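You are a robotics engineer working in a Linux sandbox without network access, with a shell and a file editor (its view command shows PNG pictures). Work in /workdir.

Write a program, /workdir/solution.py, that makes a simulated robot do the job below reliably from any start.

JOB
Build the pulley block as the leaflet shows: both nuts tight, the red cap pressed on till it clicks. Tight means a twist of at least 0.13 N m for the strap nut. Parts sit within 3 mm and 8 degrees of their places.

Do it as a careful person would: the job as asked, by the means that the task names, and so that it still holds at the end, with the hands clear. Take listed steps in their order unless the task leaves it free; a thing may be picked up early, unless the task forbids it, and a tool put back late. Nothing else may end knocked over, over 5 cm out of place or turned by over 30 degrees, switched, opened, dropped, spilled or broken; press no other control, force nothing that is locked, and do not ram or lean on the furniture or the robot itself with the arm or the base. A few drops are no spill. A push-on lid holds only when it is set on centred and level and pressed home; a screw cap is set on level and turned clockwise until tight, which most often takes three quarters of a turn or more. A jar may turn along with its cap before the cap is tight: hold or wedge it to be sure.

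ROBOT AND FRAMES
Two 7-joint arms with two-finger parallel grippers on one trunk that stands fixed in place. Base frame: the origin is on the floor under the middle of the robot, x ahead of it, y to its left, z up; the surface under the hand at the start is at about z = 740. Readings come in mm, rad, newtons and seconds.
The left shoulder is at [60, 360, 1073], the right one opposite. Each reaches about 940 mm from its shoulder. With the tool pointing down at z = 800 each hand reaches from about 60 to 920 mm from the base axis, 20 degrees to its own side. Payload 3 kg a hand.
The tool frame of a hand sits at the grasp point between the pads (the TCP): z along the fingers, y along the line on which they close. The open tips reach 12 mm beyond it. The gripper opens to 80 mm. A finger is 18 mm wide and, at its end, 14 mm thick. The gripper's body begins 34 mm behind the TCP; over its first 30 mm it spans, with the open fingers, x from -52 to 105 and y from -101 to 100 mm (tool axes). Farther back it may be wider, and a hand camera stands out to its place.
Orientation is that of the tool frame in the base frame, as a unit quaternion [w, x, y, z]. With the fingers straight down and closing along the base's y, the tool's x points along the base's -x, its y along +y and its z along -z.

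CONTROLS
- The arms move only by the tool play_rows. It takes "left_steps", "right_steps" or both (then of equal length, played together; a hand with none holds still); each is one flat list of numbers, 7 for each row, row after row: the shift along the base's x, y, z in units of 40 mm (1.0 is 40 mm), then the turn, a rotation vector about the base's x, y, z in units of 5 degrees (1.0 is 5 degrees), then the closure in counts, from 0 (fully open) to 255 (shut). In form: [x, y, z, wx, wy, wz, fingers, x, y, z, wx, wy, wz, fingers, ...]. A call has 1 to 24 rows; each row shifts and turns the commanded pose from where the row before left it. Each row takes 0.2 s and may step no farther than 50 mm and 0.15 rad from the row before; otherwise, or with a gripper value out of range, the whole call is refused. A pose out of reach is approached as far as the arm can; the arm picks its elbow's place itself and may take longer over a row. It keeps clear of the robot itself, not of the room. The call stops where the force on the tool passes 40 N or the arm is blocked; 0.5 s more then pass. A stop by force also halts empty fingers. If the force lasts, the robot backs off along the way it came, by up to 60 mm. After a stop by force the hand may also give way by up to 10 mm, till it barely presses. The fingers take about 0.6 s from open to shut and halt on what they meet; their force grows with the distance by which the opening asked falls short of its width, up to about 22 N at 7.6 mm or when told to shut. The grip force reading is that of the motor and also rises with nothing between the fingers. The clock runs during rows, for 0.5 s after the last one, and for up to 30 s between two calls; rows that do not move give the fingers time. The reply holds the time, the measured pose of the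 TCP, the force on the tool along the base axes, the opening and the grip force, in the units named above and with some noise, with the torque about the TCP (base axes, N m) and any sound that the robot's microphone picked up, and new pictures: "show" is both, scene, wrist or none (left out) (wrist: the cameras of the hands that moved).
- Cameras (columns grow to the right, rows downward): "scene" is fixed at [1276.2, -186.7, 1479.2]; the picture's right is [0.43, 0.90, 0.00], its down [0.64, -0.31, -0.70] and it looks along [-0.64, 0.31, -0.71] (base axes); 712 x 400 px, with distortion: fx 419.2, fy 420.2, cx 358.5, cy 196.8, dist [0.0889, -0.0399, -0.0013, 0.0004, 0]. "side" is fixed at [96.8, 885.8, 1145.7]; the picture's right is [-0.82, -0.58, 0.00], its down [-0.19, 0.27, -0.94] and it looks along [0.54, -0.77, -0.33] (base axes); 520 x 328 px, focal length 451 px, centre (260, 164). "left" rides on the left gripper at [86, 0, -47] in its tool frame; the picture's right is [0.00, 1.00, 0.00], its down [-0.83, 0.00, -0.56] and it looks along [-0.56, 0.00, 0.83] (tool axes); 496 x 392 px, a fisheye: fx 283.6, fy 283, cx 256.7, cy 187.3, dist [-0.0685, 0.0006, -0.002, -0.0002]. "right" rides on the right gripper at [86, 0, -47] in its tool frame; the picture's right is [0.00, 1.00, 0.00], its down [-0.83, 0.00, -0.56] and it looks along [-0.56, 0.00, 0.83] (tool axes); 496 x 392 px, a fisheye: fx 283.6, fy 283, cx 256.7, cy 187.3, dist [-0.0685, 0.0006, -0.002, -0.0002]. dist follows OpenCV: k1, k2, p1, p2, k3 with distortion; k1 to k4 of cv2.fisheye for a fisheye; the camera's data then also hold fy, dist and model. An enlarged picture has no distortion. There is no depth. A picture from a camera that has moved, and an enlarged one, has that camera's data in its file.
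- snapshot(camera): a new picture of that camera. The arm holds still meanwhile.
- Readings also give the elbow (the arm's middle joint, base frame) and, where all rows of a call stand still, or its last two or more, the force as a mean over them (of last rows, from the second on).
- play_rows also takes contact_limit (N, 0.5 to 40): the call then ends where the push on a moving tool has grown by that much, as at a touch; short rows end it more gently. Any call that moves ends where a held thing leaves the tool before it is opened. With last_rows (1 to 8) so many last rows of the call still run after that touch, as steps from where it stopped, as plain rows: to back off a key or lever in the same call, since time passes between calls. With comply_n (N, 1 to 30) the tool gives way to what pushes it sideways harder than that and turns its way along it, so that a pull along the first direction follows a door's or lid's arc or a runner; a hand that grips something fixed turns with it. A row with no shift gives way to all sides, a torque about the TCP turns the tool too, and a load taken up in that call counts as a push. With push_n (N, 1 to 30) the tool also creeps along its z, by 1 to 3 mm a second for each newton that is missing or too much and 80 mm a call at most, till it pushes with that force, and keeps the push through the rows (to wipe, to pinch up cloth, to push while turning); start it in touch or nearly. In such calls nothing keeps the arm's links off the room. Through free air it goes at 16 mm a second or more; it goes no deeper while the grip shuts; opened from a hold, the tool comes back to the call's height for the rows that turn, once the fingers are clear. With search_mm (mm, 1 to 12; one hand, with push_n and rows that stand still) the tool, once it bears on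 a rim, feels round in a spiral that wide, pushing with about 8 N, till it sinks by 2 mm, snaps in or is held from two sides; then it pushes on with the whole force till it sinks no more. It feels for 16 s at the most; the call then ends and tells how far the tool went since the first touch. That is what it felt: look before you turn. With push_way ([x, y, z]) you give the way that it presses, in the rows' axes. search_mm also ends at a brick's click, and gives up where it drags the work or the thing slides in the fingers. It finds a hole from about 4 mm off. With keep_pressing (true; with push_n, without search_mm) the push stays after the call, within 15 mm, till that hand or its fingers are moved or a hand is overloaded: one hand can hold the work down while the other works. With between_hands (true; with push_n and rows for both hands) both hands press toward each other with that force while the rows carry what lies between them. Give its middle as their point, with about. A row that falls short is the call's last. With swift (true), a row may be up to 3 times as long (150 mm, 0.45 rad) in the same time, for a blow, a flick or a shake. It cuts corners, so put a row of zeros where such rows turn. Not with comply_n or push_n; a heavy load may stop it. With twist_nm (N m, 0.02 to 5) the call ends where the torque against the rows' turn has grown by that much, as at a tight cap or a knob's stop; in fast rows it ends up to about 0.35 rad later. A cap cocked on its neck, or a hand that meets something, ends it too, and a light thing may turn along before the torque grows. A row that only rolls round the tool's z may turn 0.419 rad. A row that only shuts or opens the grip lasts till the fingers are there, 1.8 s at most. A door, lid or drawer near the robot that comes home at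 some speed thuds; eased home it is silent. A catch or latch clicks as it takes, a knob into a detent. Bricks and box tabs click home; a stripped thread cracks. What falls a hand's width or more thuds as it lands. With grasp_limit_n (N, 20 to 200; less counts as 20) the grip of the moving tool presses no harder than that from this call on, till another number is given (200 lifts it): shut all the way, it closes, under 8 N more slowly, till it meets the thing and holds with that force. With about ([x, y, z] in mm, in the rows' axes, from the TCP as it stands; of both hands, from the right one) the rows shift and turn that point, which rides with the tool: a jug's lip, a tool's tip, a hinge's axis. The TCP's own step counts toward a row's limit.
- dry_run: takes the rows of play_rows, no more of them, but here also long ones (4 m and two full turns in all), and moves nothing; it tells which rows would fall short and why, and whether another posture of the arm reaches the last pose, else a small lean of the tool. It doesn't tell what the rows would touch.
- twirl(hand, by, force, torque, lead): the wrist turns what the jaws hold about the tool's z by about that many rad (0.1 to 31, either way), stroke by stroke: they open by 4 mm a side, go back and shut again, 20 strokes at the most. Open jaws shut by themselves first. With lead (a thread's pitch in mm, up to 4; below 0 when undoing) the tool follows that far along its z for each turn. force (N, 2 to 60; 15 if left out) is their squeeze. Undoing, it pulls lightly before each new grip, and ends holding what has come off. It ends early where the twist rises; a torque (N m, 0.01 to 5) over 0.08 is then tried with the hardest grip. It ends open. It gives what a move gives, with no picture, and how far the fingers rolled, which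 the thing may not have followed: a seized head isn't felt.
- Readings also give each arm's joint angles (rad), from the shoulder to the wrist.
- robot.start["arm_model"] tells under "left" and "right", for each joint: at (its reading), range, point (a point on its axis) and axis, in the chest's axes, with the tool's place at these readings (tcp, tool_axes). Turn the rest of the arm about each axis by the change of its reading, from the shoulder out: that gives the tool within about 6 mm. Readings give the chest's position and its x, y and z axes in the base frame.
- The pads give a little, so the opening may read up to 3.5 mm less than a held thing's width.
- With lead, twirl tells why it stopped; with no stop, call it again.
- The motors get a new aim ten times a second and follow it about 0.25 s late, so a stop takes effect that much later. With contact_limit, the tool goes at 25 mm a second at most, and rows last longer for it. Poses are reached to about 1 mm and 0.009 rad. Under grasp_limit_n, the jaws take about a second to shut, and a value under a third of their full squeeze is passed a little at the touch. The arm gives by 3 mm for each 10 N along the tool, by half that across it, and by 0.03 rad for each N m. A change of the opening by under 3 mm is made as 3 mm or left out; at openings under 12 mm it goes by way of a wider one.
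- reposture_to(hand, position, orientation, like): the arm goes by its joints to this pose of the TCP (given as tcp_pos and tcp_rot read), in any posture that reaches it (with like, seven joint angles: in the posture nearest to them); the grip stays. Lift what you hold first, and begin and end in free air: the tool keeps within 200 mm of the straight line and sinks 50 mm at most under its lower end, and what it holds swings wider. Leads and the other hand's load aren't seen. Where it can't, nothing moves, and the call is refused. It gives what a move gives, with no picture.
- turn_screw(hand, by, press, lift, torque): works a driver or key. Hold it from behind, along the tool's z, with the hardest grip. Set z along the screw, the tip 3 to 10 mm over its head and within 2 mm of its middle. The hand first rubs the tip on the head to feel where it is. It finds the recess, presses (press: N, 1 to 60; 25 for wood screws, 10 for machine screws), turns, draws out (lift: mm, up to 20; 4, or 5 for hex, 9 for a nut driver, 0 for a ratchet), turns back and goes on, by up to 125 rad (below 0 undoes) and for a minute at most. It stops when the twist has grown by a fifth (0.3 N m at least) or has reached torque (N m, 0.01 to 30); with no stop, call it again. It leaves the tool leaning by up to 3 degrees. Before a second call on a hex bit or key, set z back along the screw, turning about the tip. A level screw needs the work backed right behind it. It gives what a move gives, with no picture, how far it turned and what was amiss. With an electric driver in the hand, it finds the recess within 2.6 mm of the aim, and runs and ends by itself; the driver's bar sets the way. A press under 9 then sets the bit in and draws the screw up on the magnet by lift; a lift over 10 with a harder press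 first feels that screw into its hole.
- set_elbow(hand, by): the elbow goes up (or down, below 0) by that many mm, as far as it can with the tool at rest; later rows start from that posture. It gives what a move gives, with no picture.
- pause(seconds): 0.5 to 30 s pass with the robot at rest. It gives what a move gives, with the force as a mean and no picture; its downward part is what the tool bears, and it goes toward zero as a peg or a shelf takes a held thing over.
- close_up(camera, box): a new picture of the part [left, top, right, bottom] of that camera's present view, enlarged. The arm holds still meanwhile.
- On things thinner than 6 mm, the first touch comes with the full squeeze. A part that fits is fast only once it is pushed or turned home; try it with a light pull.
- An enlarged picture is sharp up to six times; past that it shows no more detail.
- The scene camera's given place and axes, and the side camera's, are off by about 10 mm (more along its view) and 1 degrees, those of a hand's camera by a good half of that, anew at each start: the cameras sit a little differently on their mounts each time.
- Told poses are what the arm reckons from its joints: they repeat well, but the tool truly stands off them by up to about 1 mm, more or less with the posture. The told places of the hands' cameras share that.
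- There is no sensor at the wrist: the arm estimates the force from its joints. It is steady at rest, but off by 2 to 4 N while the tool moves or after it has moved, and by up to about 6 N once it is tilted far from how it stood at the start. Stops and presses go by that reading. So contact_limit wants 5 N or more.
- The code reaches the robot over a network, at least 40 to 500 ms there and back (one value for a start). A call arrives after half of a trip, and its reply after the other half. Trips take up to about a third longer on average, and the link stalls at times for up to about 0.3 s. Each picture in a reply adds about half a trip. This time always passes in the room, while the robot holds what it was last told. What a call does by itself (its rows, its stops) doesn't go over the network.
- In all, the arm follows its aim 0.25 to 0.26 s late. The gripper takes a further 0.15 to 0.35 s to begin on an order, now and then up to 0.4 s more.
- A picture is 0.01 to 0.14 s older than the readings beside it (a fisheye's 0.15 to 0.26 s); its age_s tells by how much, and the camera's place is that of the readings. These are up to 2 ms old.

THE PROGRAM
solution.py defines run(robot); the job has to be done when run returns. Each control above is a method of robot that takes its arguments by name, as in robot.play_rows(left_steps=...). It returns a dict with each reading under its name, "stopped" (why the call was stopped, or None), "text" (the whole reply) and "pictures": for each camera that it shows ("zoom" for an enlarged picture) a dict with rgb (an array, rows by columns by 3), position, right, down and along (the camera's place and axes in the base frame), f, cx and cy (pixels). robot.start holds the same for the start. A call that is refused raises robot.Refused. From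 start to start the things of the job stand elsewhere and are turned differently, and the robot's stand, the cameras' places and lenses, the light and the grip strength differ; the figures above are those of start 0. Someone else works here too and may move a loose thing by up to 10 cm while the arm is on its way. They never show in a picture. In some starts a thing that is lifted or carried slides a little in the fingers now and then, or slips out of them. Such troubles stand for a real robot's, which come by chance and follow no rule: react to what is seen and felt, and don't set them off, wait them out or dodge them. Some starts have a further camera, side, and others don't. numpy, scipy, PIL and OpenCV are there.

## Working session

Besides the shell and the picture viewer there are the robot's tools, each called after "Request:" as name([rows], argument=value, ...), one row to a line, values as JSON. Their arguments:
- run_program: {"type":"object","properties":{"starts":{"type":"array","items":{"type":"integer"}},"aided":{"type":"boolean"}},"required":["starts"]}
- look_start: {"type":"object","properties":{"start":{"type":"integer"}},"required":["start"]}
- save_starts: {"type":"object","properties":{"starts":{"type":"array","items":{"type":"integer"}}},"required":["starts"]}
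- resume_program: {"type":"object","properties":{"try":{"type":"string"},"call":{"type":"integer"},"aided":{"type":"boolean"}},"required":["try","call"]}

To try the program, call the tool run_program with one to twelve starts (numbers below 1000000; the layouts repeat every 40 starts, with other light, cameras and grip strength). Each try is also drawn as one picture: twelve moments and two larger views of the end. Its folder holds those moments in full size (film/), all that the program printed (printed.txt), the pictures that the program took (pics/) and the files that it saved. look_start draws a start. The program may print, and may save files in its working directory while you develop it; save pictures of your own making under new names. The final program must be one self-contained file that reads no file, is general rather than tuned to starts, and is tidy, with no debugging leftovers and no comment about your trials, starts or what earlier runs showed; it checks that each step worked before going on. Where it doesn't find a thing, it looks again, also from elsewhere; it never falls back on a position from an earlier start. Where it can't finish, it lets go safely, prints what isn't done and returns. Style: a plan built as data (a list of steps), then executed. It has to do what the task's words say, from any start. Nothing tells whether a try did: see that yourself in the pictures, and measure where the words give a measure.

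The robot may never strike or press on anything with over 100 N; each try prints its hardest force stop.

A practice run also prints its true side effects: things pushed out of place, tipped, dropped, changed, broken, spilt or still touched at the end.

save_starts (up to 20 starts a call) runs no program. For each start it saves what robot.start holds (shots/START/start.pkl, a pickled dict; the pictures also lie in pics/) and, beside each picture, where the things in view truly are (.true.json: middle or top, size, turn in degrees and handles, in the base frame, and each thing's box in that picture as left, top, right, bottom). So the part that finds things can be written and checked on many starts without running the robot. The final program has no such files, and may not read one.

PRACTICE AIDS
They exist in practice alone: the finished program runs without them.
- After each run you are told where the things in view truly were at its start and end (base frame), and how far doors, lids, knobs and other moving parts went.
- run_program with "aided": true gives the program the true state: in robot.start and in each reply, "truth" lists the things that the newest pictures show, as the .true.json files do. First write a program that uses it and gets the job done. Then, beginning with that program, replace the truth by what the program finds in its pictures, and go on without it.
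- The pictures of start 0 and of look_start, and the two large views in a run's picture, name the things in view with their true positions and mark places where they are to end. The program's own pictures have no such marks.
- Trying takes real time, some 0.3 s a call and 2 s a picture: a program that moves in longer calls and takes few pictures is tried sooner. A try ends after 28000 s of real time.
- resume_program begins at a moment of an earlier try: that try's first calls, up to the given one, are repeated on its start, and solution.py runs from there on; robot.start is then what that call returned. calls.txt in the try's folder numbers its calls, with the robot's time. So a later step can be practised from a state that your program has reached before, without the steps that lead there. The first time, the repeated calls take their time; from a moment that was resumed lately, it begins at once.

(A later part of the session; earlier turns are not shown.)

```bash
cd /workdir && cat src/f_bench.py src/g_finding.py src/h_terrain.py
```

```text
# ---------------------------------------------------------------- the bench

KNOWN = np.array([[-240.0, -560.0], [300.0, 580.0]])  # the part of the table that is searched, in the mat's frame


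@dataclass(eq=False)
class Part:
    name: str
    pose: np.ndarray
    weighed: bool = False  # it may stay where it is till its turn
    failures: int = 0

    @property
    def kind(self):
        return KINDS[self.name]

    @property
    def shape(self):
        return self.kind.shape

    @property
    def middle(self):
        return carry(self.pose, self.shape.middle)

    @property
    def tilt(self):
        return angle(UP, self.pose[:3, 2])

    def plain(self):
        """The same part with its frame turned, as far as its symmetry allows, to z up and y level."""
        R = self.pose[:3, :3]
        if self.kind.flips and R[2, 2] < 0:
            R = R @ about((1, 0, 0), 180)
        if self.kind.round:
            tilt = angle(UP, R[:, 2])
            R = about(UP, heading(R[:, 2]) if 3 < tilt < 177 else 0) @ about((0, 1, 0), tilt)
        return Part(self.name, pose(self.middle - R @ self.shape.middle, R))


class Bench:
    """What is known of the things on the table."""

    def __init__(self, mat):
        self.mat, self.base = mat, mat @ QUARTER
        self.loose, self.built = [], []
        self.shunned = []  # poses of the tool at which something went wrong

    def missing(self):
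        wanted = Counter(step.name for step in PLAN[len(self.built):])
        return wanted - Counter(part.name for part in self.loose)

    def stack(self, steps=None):
        placed = [(KINDS[step.name].shape, self.base @ step.place) for step in (self.built if steps is None else steps)]
        return [(JIG, self.mat @ QUARTER), (FOOT, self.base), (PINS, self.base), *placed]

    def scattered(self, without=None):
        return [(part.shape, part.pose) for part in self.loose if part is not without]

    def solids(self, without=None):
        return self.stack() + self.scattered(without)

    def around(self, point, radius, without=None):
        """The solids near enough to hide some of the ball with this radius round point."""
        near = [(shape, T) for shape, T in self.solids(without)
                if np.linalg.norm((carry(T, shape.middle) - point)[:2]) < shape.radius + radius + 1.2 * shape.high[2]]
        return near + [(MAT, self.mat)] * int(self.floor(point) < MAT_TOP)

    def taken(self, point):
        return any(shape.gap(carry(inverse(T), point)) < 4 for shape, T in self.scattered())

    def hulls(self, solids):
        """Convex bunches of points for the rests and these solids."""
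        rests = [carry(self.mat, list(itertools.product((x - a, x + a), (y - b, y + b), (0, height))))
                 for x, y, a, b, height in RESTS]
        return rests + [carry(T, hull) for shape, T in solids for hull in shape.hulls]

    def floor(self, points):
        """The height of the mat or the table under these points."""
        beside = (np.abs(carry(inverse(self.mat), points)[..., :2]) > MAT_HALF).any(-1)
        return MAT_TOP - MAT_THICKNESS * beside


def occluder(solids, tool=None, width=0.0):
    """A test for the points that these solids, or a hand at the pose tool, hide from an eye."""
    steps = np.r_[0.3, 1, 2, 3.5, 5:130:2.5][:, None]

    def hidden(eye, points):
        rays = points[:, None] + unit(eye - points)[:, None] * steps
        hit = np.zeros(rays.shape[:2], bool)
        for shape, T in solids:
            local = carry(inverse(T), rays)
            near = ((local > shape.low) & (local < shape.high)).all(-1)
            if near.any():
                hit[near] |= shape.gap(local[near]) < -0.1
        if tool is not None:
            local = carry(inverse(tool), rays)
            near = (np.abs(local[..., 0]) < 25) & (local[..., 2] < 14)
            hit[near] |= hand_gap(local[near], width) < 1
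        return hit.any(1)

    return hidden

# ---------------------------------------------------------------- finding things

SURE = 0.55  # the score from which a part counts as recognised


def greenness(colours):
    logs = np.log(colours.astype(np.float32) + 10)
    return logs[..., 1] - logs[..., 0]


def find_mat(views):
    """The pose of the mat, and how well a green patch of its size fills it (1 at best)."""
    cell, best = 5.0, (None, -1.0)
    flat = np.dstack(np.meshgrid(np.arange(150, 1250, cell), np.arange(-800, 800, cell), 0)).reshape(320, -1, 3)
    size = tuple(int(2 * half / cell) for half in MAT_HALF)
    for yaw in np.arange(-21, 22, 1.5):
        grid, green = carry(pose((0, 0, MAT_TOP), about(UP, yaw)), flat), []
        for view in views:
            pixels = view.project(grid)
            shown = view.inside(pixels) & (np.linalg.norm((pixels - view.centre) / view.focal, axis=-1) < 0.9)
            green.append(np.where(shown, np.clip(8 * greenness(view.colours(grid)), -1, 1), np.nan))
        filled = cv2.blur(np.nan_to_num(np.fmax.reduce(green)), size, borderType=cv2.BORDER_CONSTANT)
        at = np.unravel_index(filled.argmax(), filled.shape)
        best = max(best, (pose(grid[at], about(UP, yaw)), float(filled[at])), key=lambda item: item[1])
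    return best


def silhouette(view, hulls):
    mask = np.zeros(view.size[::-1], np.uint8)
    for hull in hulls:
        pixels = view.project(hull)
        if view.inside(pixels, -100).any():
            outline = cv2.convexHull(np.clip(pixels, -2000, 2000).astype(np.int32))
            cv2.fillConvexPoly(mask, outline, 1)
            cv2.polylines(mask, [outline], True, 1, int(3 * view.scale(hull.mean(0))) + 1)
    return mask > 0


def knots(view, bench):
    """Where edges of all directions crowd that no known thing explains: (strength, view, pixel)."""
    scale = view.scale(view.ground(view.size[None] / 2, MAT_TOP)[0])
    sure, way = view.ridges()
    bare = cv2.erode(np.uint8(cv2.GaussianBlur(greenness(view.rgb), (0, 0), 1) > 0.1), np.ones((5, 5))) > 0
    sure = sure * ((sure > 0.35) & ~bare & ~silhouette(view, bench.hulls(bench.solids())))
    spread = cv2.GaussianBlur(np.dstack([sure, sure * np.cos(2 * way), sure * np.sin(2 * way)]), (0, 0), 5 * scale)
    crowd = scale * (spread[..., 0] - np.hypot(spread[..., 1], spread[..., 2]))
    pixels = np.argwhere((crowd > 0.08) & (crowd >= cv2.dilate(crowd, np.ones((21, 21)))))[:, ::-1]
    x, y = carry(inverse(bench.mat), view.ground(pixels, MAT_TOP))[:, :2].T
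    on_leaflet = (x > LEAFLET[0, 3] + 5) & (np.abs(y) < LEAFLET_SIZE[0] + 0.25 * (x - LEAFLET[0, 3]) + 15)
    margin = np.minimum(pixels, view.size - pixels).min(1) / scale
    near = np.linalg.norm(view.ground(pixels, MAT_TOP) - view.eye, axis=1) < 340
    keep = (margin > 8) & (x > KNOWN[0, 0]) & (x < KNOWN[1, 0]) & near & ~on_leaflet
    view.forget()
    return [(crowd[pixel[1], pixel[0]] * min(1, room / 40), view, pixel) for pixel, room in zip(pixels[keep], margin[keep])]


def resting_poses(kind, point, floor):
    """The ways in which a part may lie with its middle over point."""
    poses = []
    for tilt in kind.rests:
        step = 10 if tilt == 90 or not kind.round else 45 if tilt % 180 else 360
        for yaw in range(0, 180 if kind.flips and tilt % 90 == 0 and not kind.shape.middle[0] > 1 else 360, step):
            R = about(UP, yaw) @ about((0, 1, 0), tilt)
            poses.append(pose([*(point - R @ kind.shape.middle)[:2], floor - (kind.shape.skin @ R[2]).min()], R))
    return poses


def colour_fits(view, part, hidden=None):
    inner = carry(part.pose, part.shape.skin + 0.12 * (part.shape.middle - part.shape.skin))
    shown = ~hidden(view.eye, inner) if hidden else np.ones(len(inner), bool)
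    if not shown.any():
        return False
    red, green, blue = np.median(view.colours(inner[shown][None])[0], 0) + 5
    return {"red": red > 1.8 * green and blue > 0.6 * green,
            "teak": 1.1 * green < red < 2.4 * green,
            "brass": blue < (0.9 if green > 150 else 0.63) * green and 0.9 * green < red < 2.1 * green,
            "pale": blue > 0.55 * red and 0.8 * green < red < 1.45 * green,
            "black": blue > 0.5 * green and red < 1.7 * green and green < 130}[part.kind.colour]


def grounded(view, part, bench, reach):
    """A part's distance is the least sure thing in one view, so one that all but rests on the floor is put on it."""
    part = part.plain()
    if part.kind.round and abs(wrap(part.tilt, 90)) < 5.5:
        R = about(UP, heading(part.pose[:3, 1]) - 90) @ about((0, 1, 0), 90 * round(part.tilt / 90))
        part = Part(part.name, pose(part.middle - R @ part.shape.middle, R))
    slides = np.arange(-reach, reach, 0.2)[:, None] * unit(part.middle - view.eye)
    skins = carry(part.pose, part.shape.skin) + slides[:, None]
    slides = slides[np.abs((skins[..., 2] - bench.floor(skins)).min(1)) < 0.15]
    if part.kind.flat or not len(slides):
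        return part
    return Part(part.name, shifted(part.pose, min(slides, key=np.linalg.norm)))


def align(view, shape, guesses, reach, spread, hidden=None, tries=1):
    """The shape fitted to the view from the best few of these guesses, which may be off by reach."""
    grain = shape.radius / 25 if reach > 8 else 0.35
    widths = [width for width in (2, 1.4, 1, 0.7, 0.5, 0.35) if width < 1.2 * grain + 0.3]
    fits = [Fit(guesses[0])]
    for score, T, shift in spot(view, shape, guesses, reach, hidden, grain)[:tries]:
        if reach > 8:
            T, shift = slid(view, T, carry(T, shape.middle), shift), (0, 0)
        if score > 0.12:
            fits.append(fit_edges([view], shape, T, spread, [shift], hidden, widths=widths))
    return max(fits, key=lambda fit: fit.support)


def locate(view, kind, guesses, reach, spread, hidden=None, tries=1):
    """The same for a part. Where its ends differ, the edges that only one way round has tell which is which."""
    fit = align(view, kind.shape, guesses, reach, spread, hidden, tries)
    if kind.flips or fit.support < 0.25:
        return fit
    twin, gap = align(view, kind.shape, [fit.pose @ kind.over], 4, spread, hidden), 1.1 * view.scale(fit.pose[:3, 3])
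    return twin if twin.support > 0.25 and twin.lead(fit, gap) > fit.lead(twin, gap) else fit


def match(view, name, guesses, reach, spread, hidden=None, tries=1):
    """A part fitted to the view, after its score. Straight lines support one direction only, so they score low."""
    fit = locate(view, KINDS[name], guesses, reach, spread, hidden, tries)
    part = Part(name, fit.pose)
    if fit.support < 0.25:
        return 0.0, part
    points, pixels, _ = model_edges(view, part.shape, part.pose)
    shown = (view.inside(pixels) & ~(hidden(view.eye, points) if hidden else np.False_)).mean()
    colour = 0.1 * (part.kind.colour == "red") if colour_fits(view, part, hidden) else -0.3
    return min(fit.support, fit.weakest + 0.15) - 0.8 * (1 - shown) ** 1.5 + colour, part


def identify(view, point, bench, names):
    """The part that best explains the edges round this point, after its score."""
    floor, found = float(bench.floor(point)), []
    behind = np.linalg.norm(point - bench.base[:3, 3]) < 130
    hidden = occluder(bench.stack()) if behind else occluder([(MAT, bench.mat)]) if floor < MAT_TOP else None
    for name in names:
        kind = KINDS[name]
        found.append(match(view, name, resting_poses(kind, point, floor), kind.shape.radius + 2, [3, 3, 4, 4, 4, 8], hidden))
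    # A piece of a larger thing may look like a small one, so among the sure ones the larger wins.
    return max(found, key=lambda item: item[0] + (item[0] > SURE) * item[1].shape.radius / 100)


def recognise(views, bench):
    """Adds the missing parts that the views show to the bench; returns the places of what stays unexplained."""
    queue = sorted((knot for view in views for knot in knots(view, bench)), key=lambda knot: -knot[0])
    doubts, last = [], None
    while queue and bench.missing():
        _, view, pixel = queue.pop(0)
        point = view.ground(pixel[None], bench.floor(view.ground(pixel[None], MAT_TOP + 7)[0]) + 7)[0]
        near = [other for _, place, other in doubts if np.linalg.norm(point - place) < 18]
        if view in near or len(near) > 1 or bench.taken(point):
            continue
        if last not in (None, view):
            last.forget()
        last, (score, part) = view, identify(view, point, bench, sorted({step.name for step in PLAN[len(bench.built):]}))
        part = grounded(view, part, bench, 6)
        if score > SURE and part.name in bench.missing() and not any(overlap(part, other) for other in bench.loose):
            bench.loose.append(part)
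            hulls = [carry(part.pose, hull) for hull in part.shape.hulls]
            masks = {other: silhouette(other, hulls) for other in views}
            queue = [knot for knot in [(0, view, pixel)] + queue if not masks[knot[1]][knot[2][1], knot[2][0]]]
        else:
            doubts.append((score, part.middle if score > 0.45 else point, view))
    places = []
    for _, point, _ in sorted(doubts, key=lambda doubt: -doubt[0]):
        if not bench.taken(point) and all(np.linalg.norm(point - other) > 25 for other in places):
            places.append(point)
    return places


def overlap(a, b):
    return min(one.shape.gap(carry(inverse(one.pose) @ other.pose, other.shape.skin)).min()
               for one, other in ((a, b), (b, a))) < -2.5 or np.linalg.norm(a.middle - b.middle) < 10



# ---------------------------------------------------------------- keeping clear


def surface(boxes, spacing):
    """Points on the open faces of boxes in the tool frame, but for those that face the wrist."""
    points = []
    for box in boxes:
        axes = [np.linspace(low, high, int(np.ceil((high - low) / spacing)) + 1) for low, high in box.reshape(3, 2)]
        grid = np.stack(np.meshgrid(*axes), -1).reshape(-1, 3)
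        points.append(grid[(grid[:, :2] == box[0:4:2]).any(1) | (grid == box[1::2]).any(1)])
    ahead = np.vstack(points)[:, None] + [0, 0, 0.5]
    covered = ((ahead > boxes[:, 0::2]) & (ahead < boxes[:, 1::2])).all(2).any(1)
    return np.vstack(points)[~covered].astype(np.float32)


BODY_POINTS = np.vstack([surface(BODY[:-1], 8.1), surface(BODY[-1:], 19)])


@functools.lru_cache(64)
def finger_points(narrow, wide):
    """Points on what the fingers sweep between two openings."""
    one = surface(FINGER + np.array([0, 0, narrow, wide, 0, 0]) / 2, 4.6)
    return np.vstack([one, one * np.float32([1, -1, 1])])


class Terrain:
    """A height map of the bench in the mat's frame, grown by a margin for the fingers, the hand and the wrist."""
    CELL, CORNER, SIZE = 1.5, (-330, -600), (480, 820)
    MARGINS = {"fingers": (1.5, 1), "near fingers": (4.5, 0), "hand": (3, 3), "near hand": (9, 7), "wrist": (55, 50)}

    def __init__(self, bench, solids, target=None, margin=(0, 0)):
        """The target is no obstacle to the fingers."""
        self.to_cells = np.diag([1 / self.CELL] * 2 + [1, 1]) @ inverse(bench.mat @ pose([*self.CORNER, -MAT_TOP]))
        y, x = (self.CORNER[k] + self.CELL * np.ogrid[:self.SIZE[1], :self.SIZE[0]][1 - k] for k in (1, 0))
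        table = MAT_TOP - MAT_THICKNESS
        ground = np.where((np.abs(x) < MAT_HALF[0]) & (np.abs(y) < MAT_HALF[1]), MAT_TOP, table)
        slope = np.clip((x - LEAFLET[0, 3]) / LEAFLET[0, 2], 0, LEAFLET_SIZE[1]) * LEAFLET[2, 2]
        ground = np.maximum(ground, table + slope * (np.abs(y) < LEAFLET_SIZE[0] + 3)).astype(np.float32)
        bare = self.raised(ground, bench.hulls(solids))
        whole = self.raised(bare, [carry(target.pose, hull) for hull in target.shape.hulls]) if target else bare
        self.maps = {}
        for level, (aside, above) in self.MARGINS.items():
            kernel = np.ones([2 * round((aside + margin[0]) / self.CELL) + 1] * 2, np.uint8)
            self.maps[level] = cv2.dilate(bare if "fingers" in level else whole, kernel) + above + margin[1]

    def raised(self, heights, hulls):
        tops = np.zeros_like(heights)
        for hull in sorted(hulls, key=lambda hull: hull[:, 2].max()):
            outline = cv2.convexHull(np.round(carry(self.to_cells, hull)[:, :2]).astype(np.int32))
            cv2.fillConvexPoly(tops, outline, float(hull[:, 2].max()))
        return np.maximum(heights, tops)

    def rise(self, level, points, poses=np.eye(4)[None]):
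        """How far points, carried by each of a stack of poses, have to rise to be clear; below zero if they are."""
        if not len(poses):
            return np.zeros(0)
        rows, points = np.float32(self.to_cells @ poses), np.float32(np.c_[points, np.ones(len(points))].T)
        x, y, z = (rows[:, k] @ points for k in range(3))
        return (cv2.remap(self.maps[level], x, y, cv2.INTER_NEAREST, borderMode=cv2.BORDER_REPLICATE) - z).max(1)

    def lift(self, arm, poses, narrow, wide, near=""):
        """The same for the arm, its fingers moving between two openings."""
        last, wrist = arm.joints(poses)
        links = [last] + [wrist + share * (arm.shoulder - wrist) for share in (0, 0.12, 0.24)]
        return np.max([self.rise(near + "fingers", finger_points(narrow, wide), poses),
                       self.rise(near + "hand", BODY_POINTS, poses),
                       *(self.rise("wrist", [[0, 0, 0]], shifted(poses, link - poses[:, :3, 3])) for link in links)], 0)
```

```bash
cd /workdir && cat src/i_planning.py src/j_scout.py
```

```text
# ---------------------------------------------------------------- planning a move

PAD_DEPTH = 7.0  # how far beyond the TCP the pads hold a part
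RELAY_COST = 20.0


@dataclass
class Move:
    """An arm takes a part at pick and lets it go at put, from where it comes to rest at goal."""
    arm: Arm
    part: Part
    grip: Grip
    pick: np.ndarray
    frame: np.ndarray  # the part's pose, turned within its symmetry so that it is carried onto goal
    put: np.ndarray
    goal: np.ndarray
    cost: float
    final: bool = True

    def outcome(self):
        """The part as it lies after it has been put down on the mat."""
        part = Part(self.part.name, self.goal).plain()
        if part.kind.round and part.tilt < 45:
            return Part(part.name, pose([*part.middle[:2], MAT_TOP]))
        return part


@functools.cache
def grasps(kind, grip):
    """The tool's poses in a part's frame for one of its grips, and their costs."""
    yaws, pitches = ((0,), range(-180, 180, 6)) if kind.round and grip.frame[2, 2] > 0.9 else ((0, 180), range(-48, 49, 6))
    rolls = range(-9, 10, 3) if kind.flat else (0,)
    tools, costs = [], []
    for yaw, pitch, roll, off in itertools.product(yaws, pitches, rolls, (0, -3, 3, -6, 6)):
        R = hand_turn(yaw, pitch, roll)
        tool = grip.frame @ pose(R @ [-off, 0, -PAD_DEPTH], R)
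        if len(kind.shape.pieces) > 1:
            skin = carry(inverse(tool), kind.shape.skin)
            if hand_gap(skin, grip.width).min() < -0.8 or hand_gap(skin, grip.opening).min() < 2:
                continue
        tools.append(tool)
        costs.append(grip.cost + abs(roll) + abs(off) / 2)
    return np.reshape(tools, (-1, 4, 4)), np.array(costs)


def purchase(grip, held):
    """For each pose of the part in the tool, how well the pad that has less of the band holds it; 1 is enough."""
    lines = np.array([(0, y, z) for y in (-0.5, 0.5) for z in np.linspace(-0.5, 0.5, 30)]) * [0, grip.width, grip.band]
    points = carry_all(held @ grip.frame, lines)
    on_pad = (np.abs(points[..., 0]) < 8.5) & (np.abs(points[..., 2] - 3.25) < 8.75)
    return on_pad.reshape(-1, 2, 30).mean(2).min(1) * max(grip.band / 10, 1)


def alike(kind, T):
    """The poses in which a part looks as it does at T."""
    yaws = range(0, 360, 15 if kind.round else 180 if kind.flat else 360)
    return np.array([T @ pose(turn=about(UP, yaw)) @ side for yaw in yaws for side in kind.sides])


def resting(kind, spot, rest):
    """Poses in which a part may be let go at a spot of the mat so as to lie at the tilt rest, and their costs."""
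    goals, costs = [], []
    tips = range(-21, 22, 7) if 90 in kind.rests else (0,)
    for yaw, tip, sign in itertools.product(range(0, 360, 30 if rest else 15), tips, (1, -1) if rest else (1,)):
        R = about(UP, yaw) @ about((0, 1, 0), sign * rest + tip)
        T = pose([*(spot - R @ kind.shape.middle)[:2], MAT_TOP - (kind.shape.skin @ R[2]).min()], R)
        goals += [T @ side for side in kind.sides]
        costs += [(tip / 10) ** 2] * len(kind.sides)
    return np.array(goals), np.array(costs)


def cheapest(moves):
    return min(filter(None, moves), key=lambda move: move.cost, default=None)


class Planner:
    """Finds the next move of a part toward the place of a step: straight there, or by way of a spot on the mat."""

    def __init__(self, arms, bench, part, step, taken=None):
        """With taken, the part is in a hand already."""
        self.arms, self.bench, self.part, self.step = arms, bench, part, step
        self.solids = bench.stack(PLAN[:PLAN.index(step)]) + bench.scattered(without=part)
        self.terrain = Terrain(bench, self.solids)
        self.taken = taken or self.picks(part, bench.solids(without=part))

    def strain(self, arm, poses):
        """The cost of the arm's posture; poses like those at which something went wrong cost more."""
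        cost = (lean(poses) / 14) ** 2 + 12 * np.abs(poses[:, 2, 1]) + (arm.winding(poses) / 70) ** 2
        cost += np.maximum(arm.stretch(poses) - 695, 0) / 10
        for T in self.bench.shunned:
            similar = (poses[:, :3, :3] * T[:3, :3]).sum((1, 2)) > 2.75
            cost += 6 * (similar & (np.linalg.norm(poses[:, :3, 3] - T[:3, 3], axis=1) < 30))
        return cost

    def picks(self, part, solids):
        """The best way to take each grasp that can be had, as rows of arm, grip, tool poses, frames and costs."""
        kind, terrain, taken, least = part.kind, Terrain(self.bench, solids, part), [], np.inf
        turned = part.pose @ np.array([pose(turn=about(UP, yaw)) for yaw in range(0, 360, 15 if kind.round else 360)])
        for grip, arm in itertools.product(sorted(kind.grips, key=lambda grip: grip.cost), self.arms):
            if grip.cost > least + 3:
                break
            tools, costs = grasps(kind, grip)
            frames = turned @ pose(grip.aside * grip.frame[:3, 1])
            every = frames[:, None] @ tools
            turn, grasp = np.nonzero(arm.reaches(every))
            poses, frames = every[turn, grasp], frames[turn]
            poses = shifted(poses, np.maximum(terrain.lift(arm, poses, grip.width, grip.opening), 0)[:, None] * UP)
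            share = purchase(grip, np.linalg.inv(poses) @ frames)
            poses, frames, grasp, share = (column[share > 0.45] for column in (poses, frames, grasp, share))
            if len(poses):
                tight = terrain.lift(arm, poses, grip.width, grip.opening, "near ") > 0.5
                costs = costs[grasp] + self.strain(arm, poses) + 5 * tight + 14 * np.maximum(1 - share, 0)
                order = np.argsort(costs)
                best = order[np.unique(grasp[order], return_index=True)[1]]
                taken.append((arm, grip, poses[best], frames[best], costs[best]))
                least = min(least, costs.min())
        return taken

    def moves(self, part, taken, goals, goal_costs, fall, most_lean=50):
        """The moves from these picks to these goals, the best first.

        The part falls where the hand cannot follow it down: fall gives the greatest height and the cost of each mm.
        """
        found = []
        for arm, grip, poses, frames, costs in taken:
            puts = goals[:, None] @ (np.linalg.inv(frames) @ poses)
            centred = np.linalg.norm(puts[..., :2, 3] - goals[:, None, :2, 3], axis=-1) < 2
            goal, pick = np.nonzero(arm.reaches(puts) & (lean(puts) < most_lean) & (centred | (most_lean > 5)))
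            puts = puts[goal, pick]
            costs = costs[pick] + goal_costs[goal] + self.strain(arm, puts)
            some = np.argsort(costs)[:800]
            drops = np.maximum(self.terrain.lift(arm, puts[some], grip.width, grip.width + 9), 0)
            found += [Move(arm, part, grip, poses[pick[k]], frames[pick[k]], shifted(puts[k], drop * UP), goals[goal[k]],
                           costs[k] + fall[1] * drop) for k, drop in zip(some, drops) if drop <= fall[0]]
        return sorted(found, key=lambda move: move.cost)

    def direct(self, part=None):
        """The best move straight to the pin, of the part as it lies or as it would lie."""
        taken = self.picks(part, self.solids) if part else self.taken
        part, step = part or self.part, self.step
        goals = alike(part.kind, self.bench.base @ step.place)
        fall = max(PIN_TOP - 25 - step.seat, 4), 0.1 if part.kind.round or part.kind.flat else 0.4
        if part in self.bench.loose or taken is not self.taken:
            return cheapest(self.moves(part, taken, goals, np.zeros(len(goals)), fall, 37 if step.action == "thread" else 2))
        turning = np.linalg.norm(rotvec(goals[:, :3, :3] @ part.pose[:3, :3].T), axis=1)
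        return cheapest(self.moves(part, taken, goals, 10 * turning, (fall[0] + 4, fall[1]), 45 if step.action == "thread" else 4.5))

    def free(self, points, poses):
        """Whether the mat is bare under the points, carried by each of the poses."""
        flattened = pose((MAT_TOP + 7.5) * UP, np.diag([1, 1, 0])) @ poses
        on_mat = (self.bench.floor(carry_all(poses, points)) == MAT_TOP).all(1)
        return on_mat & (self.terrain.rise("near hand", points, flattened) < 0)

    def spots(self):
        """Free places on the mat, those first that both arms reach well."""
        grid = self.bench.mat @ np.array([pose((x, y, 0)) for x in range(-135, 136, 15) for y in range(-315, 316, 15)])
        room = min(self.part.shape.high[1] + 10, 30) * np.linspace(-1, 1, 9)
        disc = np.array([(x, y, 0) for x in room for y in room if np.hypot(x, y) <= room[-1]])
        grid = grid[self.free(disc, grid)]
        crowded, grid = ~self.free(1.6 * disc, grid), grid[:, :3, 3]
        far = np.max([np.linalg.norm((grid - arm.shoulder)[:, :2], axis=1) for arm in self.arms], 0)
        costs = np.maximum(far, 720) + 60 * crowded + np.linalg.norm(grid - self.part.middle, axis=1) / 10
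        spots = []
        for point in grid[np.argsort(costs)]:
            if all(np.linalg.norm(point - other) > 45 for other in spots):
                spots.append(point)
        return spots[:16]

    def relay(self):
        """The best move to a free spot: one from which the part goes straight on, or else one that lays it better."""
        part, shape, found = self.part, self.part.shape, []
        inner = np.vstack([shape.middle + share * (shape.skin - shape.middle) for share in (1, 0.75, 0.5, 0.25)])
        for rest, spot in itertools.product((0, 90) if part.tilt > 60 else (0,), self.spots() if self.taken else []):
            if len(found) >= 4 or found and rest:
                break
            goals, costs = resting(part.kind, spot, rest)
            free = self.free(inner, goals)
            options = self.moves(part, self.taken, goals[free], costs[free], fall=(10 if part.kind.flat else 3, 1))
            axis = 2 if rest else 0
            turns = rest or not part.kind.round
            ways = {turns and round(heading(move.goal[:3, axis]) / 45): move for move in options[::-1]}
            for move in sorted(ways.values(), key=lambda move: move.cost)[:4]:
                move.cost, move.final = move.cost + RELAY_COST + self.onward(move.outcome()), False
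                found += [move] if np.isfinite(move.cost) else []
        return cheapest(found)

    def onward(self, part):
        """The cost of going on with a part that would lie like this; a lying one wants a grasp from over its top."""
        if part.tilt < 45:
            return getattr(self.direct(part), "cost", np.inf)
        found = [np.inf]
        for _, grip, poses, frames, costs in self.picks(part, self.solids):
            over = -(poses[:, :3, 2] * frames[:, :3, 2]).sum(1)
            found += list(costs[(np.abs(over) if part.kind.flips else over) > 0.6] + RELAY_COST)
        return min(found)

    def threatened(self):
        """Whether the growing block will make the part much harder to take than it is now."""
        now, then = (min((row[-1].min() for row in taken), default=np.inf)
                     for taken in (self.taken, self.picks(self.part, self.bench.stack(PLAN[:PLAN.index(self.step)]))))
        return then > now + 15


def next_move(arms, bench, parts, step):
    planners = [Planner(arms, bench, part, step) for part in parts]
    best = cheapest(planner.direct() for planner in planners)
    for planner in planners:
        if not best or best.final and best.cost > RELAY_COST + 12:
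            best = cheapest([best, planner.relay()])
    return best


# ---------------------------------------------------------------- getting about and looking

SIGHT = about((0, -1, 0), 24) @ UP  # the way, in the tool frame, in which a hand camera sees clear of its fingers
ROUND_THE_BASE = [(0, 0), (-50, 0), (-70, 30), (0, 30), (70, 30), (50, 0)]
TILES = [(x, y, 0) for k, y in enumerate(range(-420, 451, 145)) for x in (-130, 15, 160)[::(-1) ** k]]
WIDE, CLOSE = (18, 28), (3, 4)  # margins aside and above


class Trouble(Exception):
    """The job cannot go on."""


class Lost(Exception):
    """A part is not where it should be; it was last at place."""

    def __init__(self, place):
        self.place = place


def stance(point, yaw, pitch, distance):
    R = hand_turn(yaw, pitch)
    return pose(point - R @ (CAMERA[:3, 3] + distance * SIGHT), R)


class Scout:
    """Moves the hands over the bench and finds things with their cameras."""

    def __init__(self, robot):
        self.link = Link(robot)
        self.arms = [Arm(self.link, side) for side in ("left", "right")]
        self.bench, self.busy = None, list(self.arms)

    def clearance(self, arm, poses, margin):
        """How far each pose has to rise for the arm, and what it holds, to be clear."""
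        terrain = Terrain(self.bench, self.bench.solids(), margin=margin)
        rise = terrain.lift(arm, poses, round(arm.width), round(arm.width))
        if arm.load:
            rise = np.maximum(rise, terrain.rise("fingers", carry(arm.load.pose, arm.load.shape.skin), poses))
        return rise

    def cleared(self, arm, poses):
        poses = np.array([arm.nearest(T, FOLDED + 60) for T in poses])
        return shifted(poses, np.maximum(self.clearance(arm, poses, (10, 14)), 0)[:, None] * UP)

    def check_hold(self, arm, stopped=None):
        if arm.load and (arm.width < 8 or "left the tool" in (stopped or "")):
            place, arm.load = arm.held().middle, None
            raise Lost(place)

    def way(self, arm, target, margin):
        """Rows that go up, across and down, no higher than the things on the way ask for."""
        path = np.array([arm.aim, *arm.between(arm.aim, target, 9 if arm.load else 14, 2.5)])
        level = path[:, 2, 3] + self.clearance(arm, path, margin)
        level[[0, -1]] = np.maximum(level, path[:, 2, 3])[[0, -1]]
        count = np.arange(len(path))
        level = (level - 8 * np.maximum(np.abs(count[:, None] - count) - 1, 0)).max(1)
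        level = np.minimum(np.maximum.accumulate(level), np.maximum.accumulate(level[::-1])[::-1])
        path[:, 2, 3] = level
        up = arm.between(arm.aim, path[0], 20) if level[0] > arm.aim[2, 3] + 1 else []
        down = [path[-1], *arm.between(path[-1], target, 25)] if level[-1] > target[2, 3] + 1 else []
        return [*up, *path[:-1:3], path[-1], *down]

    def route(self, arm, target, margin=WIDE):
        """Goes to a pose clear of the things on the bench; False if the arm does not get there."""
        for _ in range(3):
            stopped = arm.follow(self.way(arm, target, margin))
            self.check_hold(arm, stopped)
            if stopped:
                self.check_hold(arm, arm.move(shifted(arm.aim, 40 * UP)))
            elif arm.wound:
                self.check_hold(arm, arm.follow(self.way(arm, arm.home, WIDE)))
                arm.unwind()
            else:
                break
            margin = WIDE
        return arm.at(target)

    def park(self, but=None):
        for arm in self.busy:
            if arm is not but:
                self.route(arm, arm.home)
        self.busy = [but] if but else []

    def travel(self, arm, target):
        self.park(but=arm)
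        return self.route(arm, target)

    def nearer(self, point):
        return min(self.arms, key=lambda arm: np.linalg.norm(point - arm.shoulder))

    def view(self, arm, tool, point, radius):
        self.travel(arm, self.cleared(arm, [tool])[0])
        return arm.look(point, radius)

    def vantage(self, arm, tools, shape, T, screens, enough):
        """Goes to the first of these poses from which enough of a shape is seen, or else to the best."""
        shares = []
        for tool in (tools := self.cleared(arm, tools)):
            shares.append(arm.sees(tool, shape, T, screens) - (abs(arm.winding(tool)) > 160))
            if shares[-1] > enough:
                break
        self.travel(arm, tools[np.argmax(shares)])

    def watch(self, arm, part, screens, first=(), turn=0, radius=None):
        """A close view of a part, if possible from the poses first; turn asks for one from another side."""
        facing = heading(part.middle - arm.shoulder) + turn
        others = [stance(part.middle, facing + yaw, pitch, 150) for pitch in (0, -24) for yaw in (0, -45, 45, -90, 90)]
        self.vantage(arm, [*first, *others], part.shape, part.pose, screens, 0.78)
        return arm.look(part.middle, radius or part.shape.radius + 14)

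    def locate_mat(self):
        views = [View(self.link.robot.start["pictures"][arm.side]) for arm in self.arms]
        for pitch in (15, 30, None):
            mat, fill = find_mat(views)
            if fill > 0.35:
                self.bench = Bench(mat)
                return
            for arm in self.arms if pitch else ():
                arm.move(pose((500, 220 * arm.sign, 1060), hand_turn(0, pitch)))
                views.append(View(self.link.call("snapshot", camera=arm.side)["pictures"][arm.side]))
        raise Trouble("the mat is not to be seen")

    def calibrate(self, arm):
        """Finds the base, and how the arm's camera sits on its mount; returns the views that it took."""
        for distance, radius, reach in ((170, 92, 26), (220, 125, 50)):
            point = carry(self.bench.base, 45 * UP)
            facing = heading(point - arm.shoulder)
            views = [self.view(arm, stance(point, facing + yaw, pitch, distance), point, radius)
                     for yaw, pitch in ROUND_THE_BASE]
            fit = fit_mount(views, STAND, self.bench.base, reach)
            for view in views:
                view.forget()
            if fit.support > 0.42:
                arm.mount = fit.mount
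                self.bench = Bench(pose([*fit.pose[:2, 3], MAT_TOP], about(UP, heading(fit.pose[:3, 0]) - 90)))
                return views
        raise Trouble("the base is not to be seen in its jig")

    def survey(self, points, yaw, views=()):
        """Looks at the table round these points, then more closely at what it cannot make out."""
        bench, views = self.bench, list(views)
        for arm in sorted(self.arms, key=lambda arm: arm not in self.busy):
            views += [self.view(arm, stance(point, yaw, 10, 230), point, 98) for point in points if self.nearer(point) is arm]
        for place in recognise(views, bench)[:8]:
            if bench.missing() and not bench.taken(place):
                blob = Part("nut", pose(place - NUT.middle))
                recognise([self.watch(self.nearer(place), blob, bench.around(place, 15), turn=yaw, radius=55)], bench)

    def take_bearings(self):
        self.locate_mat()
        views = [view for arm in self.arms for view in self.calibrate(arm)[::3]]
        self.survey(carry(self.bench.mat, TILES), 0, views)

    def search_near(self, place):
        place = np.array([*place[:2], MAT_TOP])
        for offsets, yaw in (([(0, 0, 0)], 0), (list(itertools.product((-70, 70), (-70, 70), (0,))), 0), ([(0, 0, 0)], 70)):
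            if self.bench.missing():
                self.survey(place + offsets, yaw)

    def search_for(self, name):
        for yaw in (65, -65, 0):
            if not any(part.name == name for part in self.bench.loose):
                self.survey(carry(self.bench.mat, TILES), yaw)

    def examine(self, arm, part, first):
        """Corrects the pose of a loose part by a close look."""
        bench, spread = self.bench, [2, 2, 2.5, 3, 3, 5]
        screens = bench.around(part.middle, part.shape.radius, without=part)
        for turn in (0, 70):
            view = self.watch(arm, part, screens, () if turn else [first], turn)
            hidden = arm.hider(screens)
            found = [match(view, part.name, [part.pose], 5, spread, hidden)]
            if found[0][0] < 0.68 or part.tilt > 45:
                resting = resting_poses(part.kind, part.middle, float(bench.floor(part.middle)))
                found.append(match(view, part.name, resting, 12, spread, hidden))
            score, seen = max(found, key=lambda item: item[0])
            if score > 0.45:
                part.pose = grounded(view, seen, bench, 3).pose
                return
            if score < 0.25:
                break
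        bench.loose.remove(part)
        raise Lost(part.middle)
```

```bash
cd /workdir && cat src/k_builder.py && cat dev/tracer.py && cat dev/ed.py && cat build.sh && cat solution.py
```

```text
# ---------------------------------------------------------------- building

TOUCH = 7.0  # N
MOST_PRESS = 33.0  # N
TIGHT = 0.2  # N m
PITCH = 1.0


def last_step(name):
    return [step for step in PLAN if step.name == name][-1]


class Builder(Scout):
    """Takes the parts from the bench and fits them."""

    def fetch(self, plan, parts):
        """Takes up one of the parts for the move that plan chooses; None where the grasp fails."""
        move, looked = plan(parts), []
        while move and move.arm not in looked:
            looked.append(move.arm)
            self.examine(move.arm, move.part, shifted(move.pick, 85 * UP))
            move = plan([move.part])
        if not move:
            for part in parts:
                part.failures += 1
            return None
        arm, grip, above = move.arm, move.grip, shifted(move.pick, 22 * UP)
        self.park(but=arm)
        arm.grip(grip.opening)
        if self.route(arm, above, CLOSE):
            arm.trim(above)
            arm.move(move.pick, stride=4, contact_limit=TOUCH)
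        if arm.at(move.pick):
            arm.grip(0)
            if grip.width - 5 < arm.width < grip.width + 2:
                arm.load = Part(move.part.name, inverse(arm.tool) @ move.frame)
                self.bench.loose.remove(move.part)
                return move
            arm.grip(grip.opening)
        self.bench.shunned.append(move.pick)
        move.part.failures += 1
        return None

    def let_go(self, arm):
        arm.load = None
        arm.grip(arm.width + 10)

    def put_down(self, move):
        arm = move.arm
        put = move.put @ inverse(move.pick) @ move.frame @ inverse(arm.load.pose)
        self.travel(arm, shifted(put, 18 * UP))
        self.check_hold(arm, arm.move(put, stride=4, contact_limit=TOUCH))
        self.let_go(arm)
        self.bench.loose.append(move.outcome())

    def in_hand(self, move, step):
        """A planner for the part as the hand holds it now."""
        arm, part = move.arm, move.arm.held()
        return Planner(self.arms, self.bench, part, step, [(arm, move.grip, arm.tool[None], part.pose[None], np.zeros(1))])

    def measure_load(self, arm):
        """Finds the held part between the pads, where it may have slid or tipped."""
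        part, pads = arm.held(), carry(arm.tool, PAD_DEPTH * UP)
        view = arm.look(part.middle, part.shape.radius + 8)
        guesses = [pose(pads, about(arm.tool[:3, 1], tip)) @ shifted(part.pose, -pads) for tip in (0, -9, 9, -18, 18, -27, 27)]
        fit = align(view, part.shape, guesses, 6, [0.7, 0.7, 2, 3, 3, 2], arm.hider([]))
        if fit.support > 0.35:
            arm.load.pose = inverse(arm.tool) @ fit.pose
        return fit.support > 0.35

    def measure_pins(self, arm):
        """Finds the base by its pins: it has some play in the jig."""
        bench = self.bench
        view = arm.look(carry(bench.base, (PIN_TOP - 18) * UP), 58)
        screens = bench.stack()[3:] + ([(arm.load.shape, arm.held().pose)] if arm.load else [])
        guesses = [bench.base @ pose(turn=about(UP, yaw)) for yaw in (0, -2, 2, -4, 4, -6, 6)]
        fit = align(view, PINS, guesses, 5, [2, 2, 0.6, 0.1, 0.1, 2], arm.hider(screens))
        if fit.support > 0.15:
            bench.base = pose(fit.pose[:3, 3], about(UP, heading(fit.pose[:3, 0])))
        return fit.support > 0.15

    def bring(self, move, step):
        """Carries the held part over its pin and down it, as far as the hand can follow; False if it won't go on."""
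        arm, bench = move.arm, self.bench
        for attempt in range(3):
            put = move.goal @ inverse(arm.load.pose)
            across = unit(put[:3, 1] * [1, 1, 0])
            hovers = [shifted(put, (PIN_TOP + height - step.seat) * UP + aside * across)
                      for aside in np.roll((0, 60, -60), attempt) for height in (40, 60)]
            self.vantage(arm, hovers, TIPS, bench.base, [], 0.8)
            if not self.measure_load(arm) or not self.measure_pins(arm):
                continue
            move = self.in_hand(move, step).direct()
            if not move:
                return False
            over = shifted(move.goal @ inverse(arm.load.pose), (PIN_TOP + 3 - step.seat) * UP)
            if not self.route(arm, shifted(over, 8 * UP), CLOSE):
                return False
            self.check_hold(arm, arm.move(over))
            arm.trim(over)
            stopped = arm.move(shifted(move.put, 0.4 * UP), stride=4, contact_limit=TOUCH)
            self.check_hold(arm, stopped)
            height = arm.held().pose[2, 3] - bench.base[2, 3]
            perched = stopped and step.name == "sheave" and height > step.seat + 4
            if height < PIN_TOP - 4.5 and not perched:
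                return True
            arm.move(over)
        return False

    def inspect(self, arm, step):
        """The step's part as it sits on its pin."""
        bench = self.bench
        place, screens = bench.base @ step.place, bench.stack()[1:]
        for turn in (0, 70):
            first = [] if turn else [shifted(arm.aim, max(place[2, 3] + 90 - arm.aim[2, 3], 0) * UP)]
            view = self.watch(arm, Part(step.name, place), screens, first, turn, KINDS[step.name].shape.radius + 22)
            guesses = [shifted(place, rise * UP) for rise in np.arange(0, PIN_TOP - step.seat - 2, 3)]
            guesses += [place @ pose(turn=about(UP, yaw)) for yaw in range(-36, 37, 6) if "eye" in step.name]
            score, part = match(view, step.name, guesses, 2, [0.7, 0.7, 2, 3, 3, 4], arm.hider(screens))
            if score > 0.3:
                return part
        raise Lost(place[:3, 3])

    def sits(self, part, step):
        off = inverse(self.bench.base @ step.place) @ part.pose
        return off[2, 3] < 4.5 and part.tilt < 10 and (part.kind.round or abs(heading(off[:3, 0])) < 4.5)

    def thread(self, arm, step):
        self.let_go(arm)
        return self.sits(self.inspect(arm, step), step)

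    def tighten(self, arm):
        """Twirls the nut till the twist has risen in two calls running."""
        arm.load, stops = None, 0
        for by in (6.3, 20, 20, 20, 20, 6.3, 6.3):
            reply = self.link.call("twirl", hand=arm.side, by=by, force=15, torque=TIGHT, lead=PITCH)
            arm.aim, arm.opening = arm.tool, arm.width
            risen = "twist" in (reply["stopped"] or "")
            if stops and risen and abs(reply["fingers rolled"]) < 1.5:
                return True
            stops = risen
        return False

    def screw(self, arm, step):
        arm.play([arm.aim] * 8, push_n=4)
        tight = self.tighten(arm)
        return self.sits(self.inspect(arm, step), step) and tight

    def press(self, arm, step):
        """Presses in small steps, giving way to the side, till the cap is heard to snap on."""
        rest = arm.reading("force") * [1, 1, 0]
        while not self.snapped() and (force := arm.reading("force") - rest)[2] < MOST_PRESS:
            if arm.play([shifted(arm.aim, [*0.1 * force[:2], -2])] * 2)["stopped"] or arm.tool[2, 3] - arm.aim[2, 3] > 20:
                break
        arm.move(arm.tool)
        self.let_go(arm)
        return self.sits(self.inspect(arm, step), step) and self.snapped()

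    def snapped(self):
        return any("snap" in sound or "click" in sound for sound in self.link.sounds)

    def shut_in(self, part):
        """Whether the growing block would shut this part in before its turn."""
        if part.weighed or np.linalg.norm(part.middle - self.bench.base[:3, 3]) > 170:
            return False
        threatened = Planner(self.arms, self.bench, part, last_step(part.name)).threatened()
        part.weighed = not threatened
        return threatened

    def move_off(self, part):
        move = self.fetch(lambda parts: Planner(self.arms, self.bench, part, last_step(part.name)).relay(), [part])
        part.weighed = not move and part.failures > 1
        if move:
            self.put_down(move)

    def advance(self, step):
        """Makes one move toward a step; True once the step is done."""
        bench = self.bench
        for part in filter(self.shut_in, bench.loose):
            self.move_off(part)
            return False
        self.search_for(step.name)
        parts = [part for part in bench.loose if part.name == step.name]
        if not parts:
            raise Trouble(f"no {step.name} is to be found")
        move = self.fetch(lambda parts: next_move(self.arms, bench, parts, step), parts)
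        self.link.sounds.clear()
        if move and not move.final:
            self.put_down(move)
        elif move and not self.bring(move, step):
            self.set_aside(move, step)
        elif move:
            if not getattr(self, step.action)(move.arm, step):
                raise Trouble(f"the {step.name} does not sit right")
            return True
        return False

    def carry_out(self, step):
        for _ in range(14):
            try:
                if self.advance(step):
                    self.bench.built.append(step)
                    return
            except Lost as lost:
                self.search_near(lost.place)
        raise Trouble(f"the {step.name} could not be fitted")

    def set_aside(self, move, step):
        self.bench.shunned.append(move.pick)
        relay = self.in_hand(move, step).relay()
        if not relay:
            raise Trouble(f"there is no room to put the {step.name} down")
        self.put_down(relay)


def run(robot):
    builder = Builder(robot)
    try:
        builder.take_bearings()
        for step in PLAN:
            builder.carry_out(step)
        print("The pulley block is built.")
    except Trouble as trouble:
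        print(f"Stopped: {trouble}.")
    builder.park()
"""Dev wrapper: logs what the kit does."""
import kit, pickle, sys, time, traceback, numpy as np, cv2, resource
from kit import *
from dv import draw, sheet
from plan1 import desc, text
NAMES={id(k.shape):n for n,k in KINDS.items()}|{id(getattr(kit,n)):n for n in('PINS','TIPS','FOOT','JIG','MAT','STAND')}
LOG=open('trace.txt','w'); REC=open('fits.pkl','wb'); S=dict(link=None,calls=0,pics=0,ims=[],ctx='',b=None,step='')
def log(*a):
    t=S['link'].readings.get('time_s',0) if S['link'] else 0
    print('%4d %6.1f'%(S['calls'],t),*a,file=LOG,flush=True)
def f(v,n=1): return '['+' '.join('%.*f'%(n,x) for x in np.ravel(v))+']'
def wrap_(owner,name,after=None,before=None,ctx=None):
    real=getattr(owner,name)
    def w(*a,**k):
        old=S['ctx']
        if ctx: S['ctx']=ctx
        pre=before(*a,**k) if before else None
        try: r=real(*a,**k)
        except Lost as e:
            if ctx or name=='check_hold': log('LOST in',name,f(e.place,0))
            raise
        finally: S['ctx']=old
        if after: after(r,pre,*a,**k)
        return r
    setattr(owner,name,w)
real_call=Link.call
def call(self,control,**a):
    S['link']=self; r=real_call(self,control,**a); S['calls']+=1
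    if control=='close_up': S['pics']+=1; r['pictures']['zoom']['n']=S['pics']
    side=a.get('hand') or ('left' if 'left_steps' in a else 'right' if 'right_steps' in a else None)
    opts={k:v for k,v in a.items() if not k.endswith('steps') and k!='hand'}
    if side and (opts or r.get('stopped') or r.get('heard') or 'out of reach' in r['text'] or S['ctx']=='press'):
        log('   ',control,side[0],opts,'tcp',f(r[side+'_tcp_pos']),'F',f(r[side+'_force']),'w',r[side+'_width'],'STOP:'+r['stopped'][:150] if r.get('stopped') else '','HEARD:%s'%r['heard'] if r.get('heard') else '','rolled %s'%r['fingers rolled'] if 'fingers rolled' in r else '','OUT OF REACH' if 'out of reach' in r['text'] else '')
    if side and 'out of reach' in r['text'] and control!='reposture_to': i=r['text'].find('out of reach'); log('      ',r['text'][i+45:].split('\n')[0][:140])
    if side and (np.abs(np.array(r[side+'_joint angles'])[[0,2]]).sum()>2.3 or 'out of reach' in r['text']): log('       JOINTS',side,f(r[side+'_joint angles'],2),f(r[side+'_tcp_pos'],0))
    return r
Link.call=call
real_view=View.__init__
def vinit(self,p,*a): real_view(self,p,*a); self.n=p.get('n')
View.__init__=vinit
real_occ=kit.occluder
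def occ(solids,tool=None,width=0.0):
    h=real_occ(solids,tool,width); h.args=([(NAMES[id(s)],T) for s,T in solids],tool,width); return h
kit.occluder=occ
def vdict(v): return {k:x for k,x in v.__dict__.items() if k not in('rgb','slopes','layers')}
def a_align(r,_,view,shape,guesses,reach,spread,hidden=None):
    if S['ctx'] in('','survey'): return
    n=NAMES[id(shape)]; g=guesses[0]
    pickle.dump(dict(ctx=S['ctx'],step=S['step'],view=vdict(view),shape=n,guesses=guesses,reach=reach,spread=spread,hidden=hidden and hidden.args,pose=r.pose,support=r.support),REC); REC.flush()
    log('     fit',S['ctx'],n,'pic',view.n,'sup %.2f'%r.support,'d',f(carry(r.pose,shape.middle)-carry(g,shape.middle)),'rot',f(np.degrees(rotvec(r.pose[:3,:3]@g[:3,:3].T))))
    S['ims'].append(cv2.imencode('.jpg',draw(view,shape,r.pose,hidden,size=200,text='%s %s\n%d %.2f'%(S['ctx'],n,view.n,r.support),crop=n!='PINS'))[1])
wrap_(kit,'align',a_align)
def a_ident(r,_,view,point,bench,names): pickle.dump(dict(ctx='identify',view=vdict(view),point=point,score=r[0],shape=r[1].name,pose=r[1].pose,mat=bench.mat),REC); log('     seen',r[1].name,'%.2f'%r[0],f(r[1].middle,0),'tilt %.0f'%r[1].tilt,'pic',view.n)
wrap_(kit,'identify',a_ident)
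wrap_(kit,'fit_mount',lambda r,_,*a:log('mount sup %.2f'%r.support,f(r.pose[:3,3]),'%.1f'%heading(r.pose[:3,0]),f(r.mount[:3,3])))
B=Builder
wrap_(B,'survey',lambda r,_,s,*a,**k:log('survey done; missing',dict(s.bench.missing()),'cpu %.0f'%time.process_time()),ctx='survey')
wrap_(B,'take_bearings',lambda r,_,s:pickle.dump(dict(ctx='bench',mat=s.bench.mat,parts=[(p.name,p.pose) for p in s.bench.loose]),REC))
wrap_(B,'examine',ctx='examine'); wrap_(B,'measure_load',ctx='load'); wrap_(B,'measure_pins',lambda r,_,s,a:log('     base',f(s.bench.base[:3,3]),'%.1f'%heading(s.bench.base[:3,0])),ctx='pins'); wrap_(B,'check_hold'); wrap_(B,'press',ctx='press')
def a_insp(r,_,s,arm,step,*a,**k):
    off=inverse(s.bench.base@step.place)@r.pose; log('  SEAT',step.name,f(off[:3,3]),'tilt %.1f yaw %.1f'%(r.tilt,heading(off[:3,0])))
wrap_(B,'inspect',a_insp,ctx='inspect')
wrap_(B,'fetch',lambda r,_,s,*a,**k:log('  fetch',text(r)+' w %.1f g %.0f'%(r.arm.width,r.arm.reading('grip_force')) if r else 'FAILED'))
wrap_(B,'bring',lambda r,_,s,m,step:log('  bring',r,'bottom %.1f'%(m.arm.held().pose[2,3]-s.bench.base[2,3]),'lat',f((m.arm.held().pose-s.bench.base@step.place)[:2,3])))
def b_step(s,step): S['step']='%d %s'%(PLAN.index(step),step.name); log('STEP',S['step'],'cpu %.0f'%time.process_time())
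wrap_(B,'carry_out',before=b_step)
def run(robot):
    t=time.time()
    try: kit.run(robot)
    except Exception: print(traceback.format_exc()[-1500:])
    finally:
        print('at',S['step'],'calls',S['calls'],'pics',S['pics'],'cpu %.0f real %.0f MB %d'%(time.process_time(),time.time()-t,resource.getrusage(0).ru_maxrss/1024))
        for k in range(0,len(S['ims']),48): sheet([cv2.imdecode(i,1) for i in S['ims'][k:k+48]],8,'fits%d.jpg'%(k//48))
def sub(p,old,new,count=1):
    p='/workdir/src/'+p if '/' not in p else p
    s=open(p).read(); assert s.count(old)>=1,(p,old); open(p,'w').write(s.replace(old,new,count))
def between(p,a,b,new):
    """replace from marker a up to (not including) marker b"""
    p='/workdir/src/'+p if '/' not in p else p
    s=open(p).read(); i=s.index(a); j=s.index(b,i+1) if b else len(s); open(p,'w').write(s[:i]+new+s[j:])
#!/bin/bash
cd /workdir; cat src/*.py > kit.py
import sys; sys.path[:0]=['/workdir','/workdir/dev']
from expA import run
```

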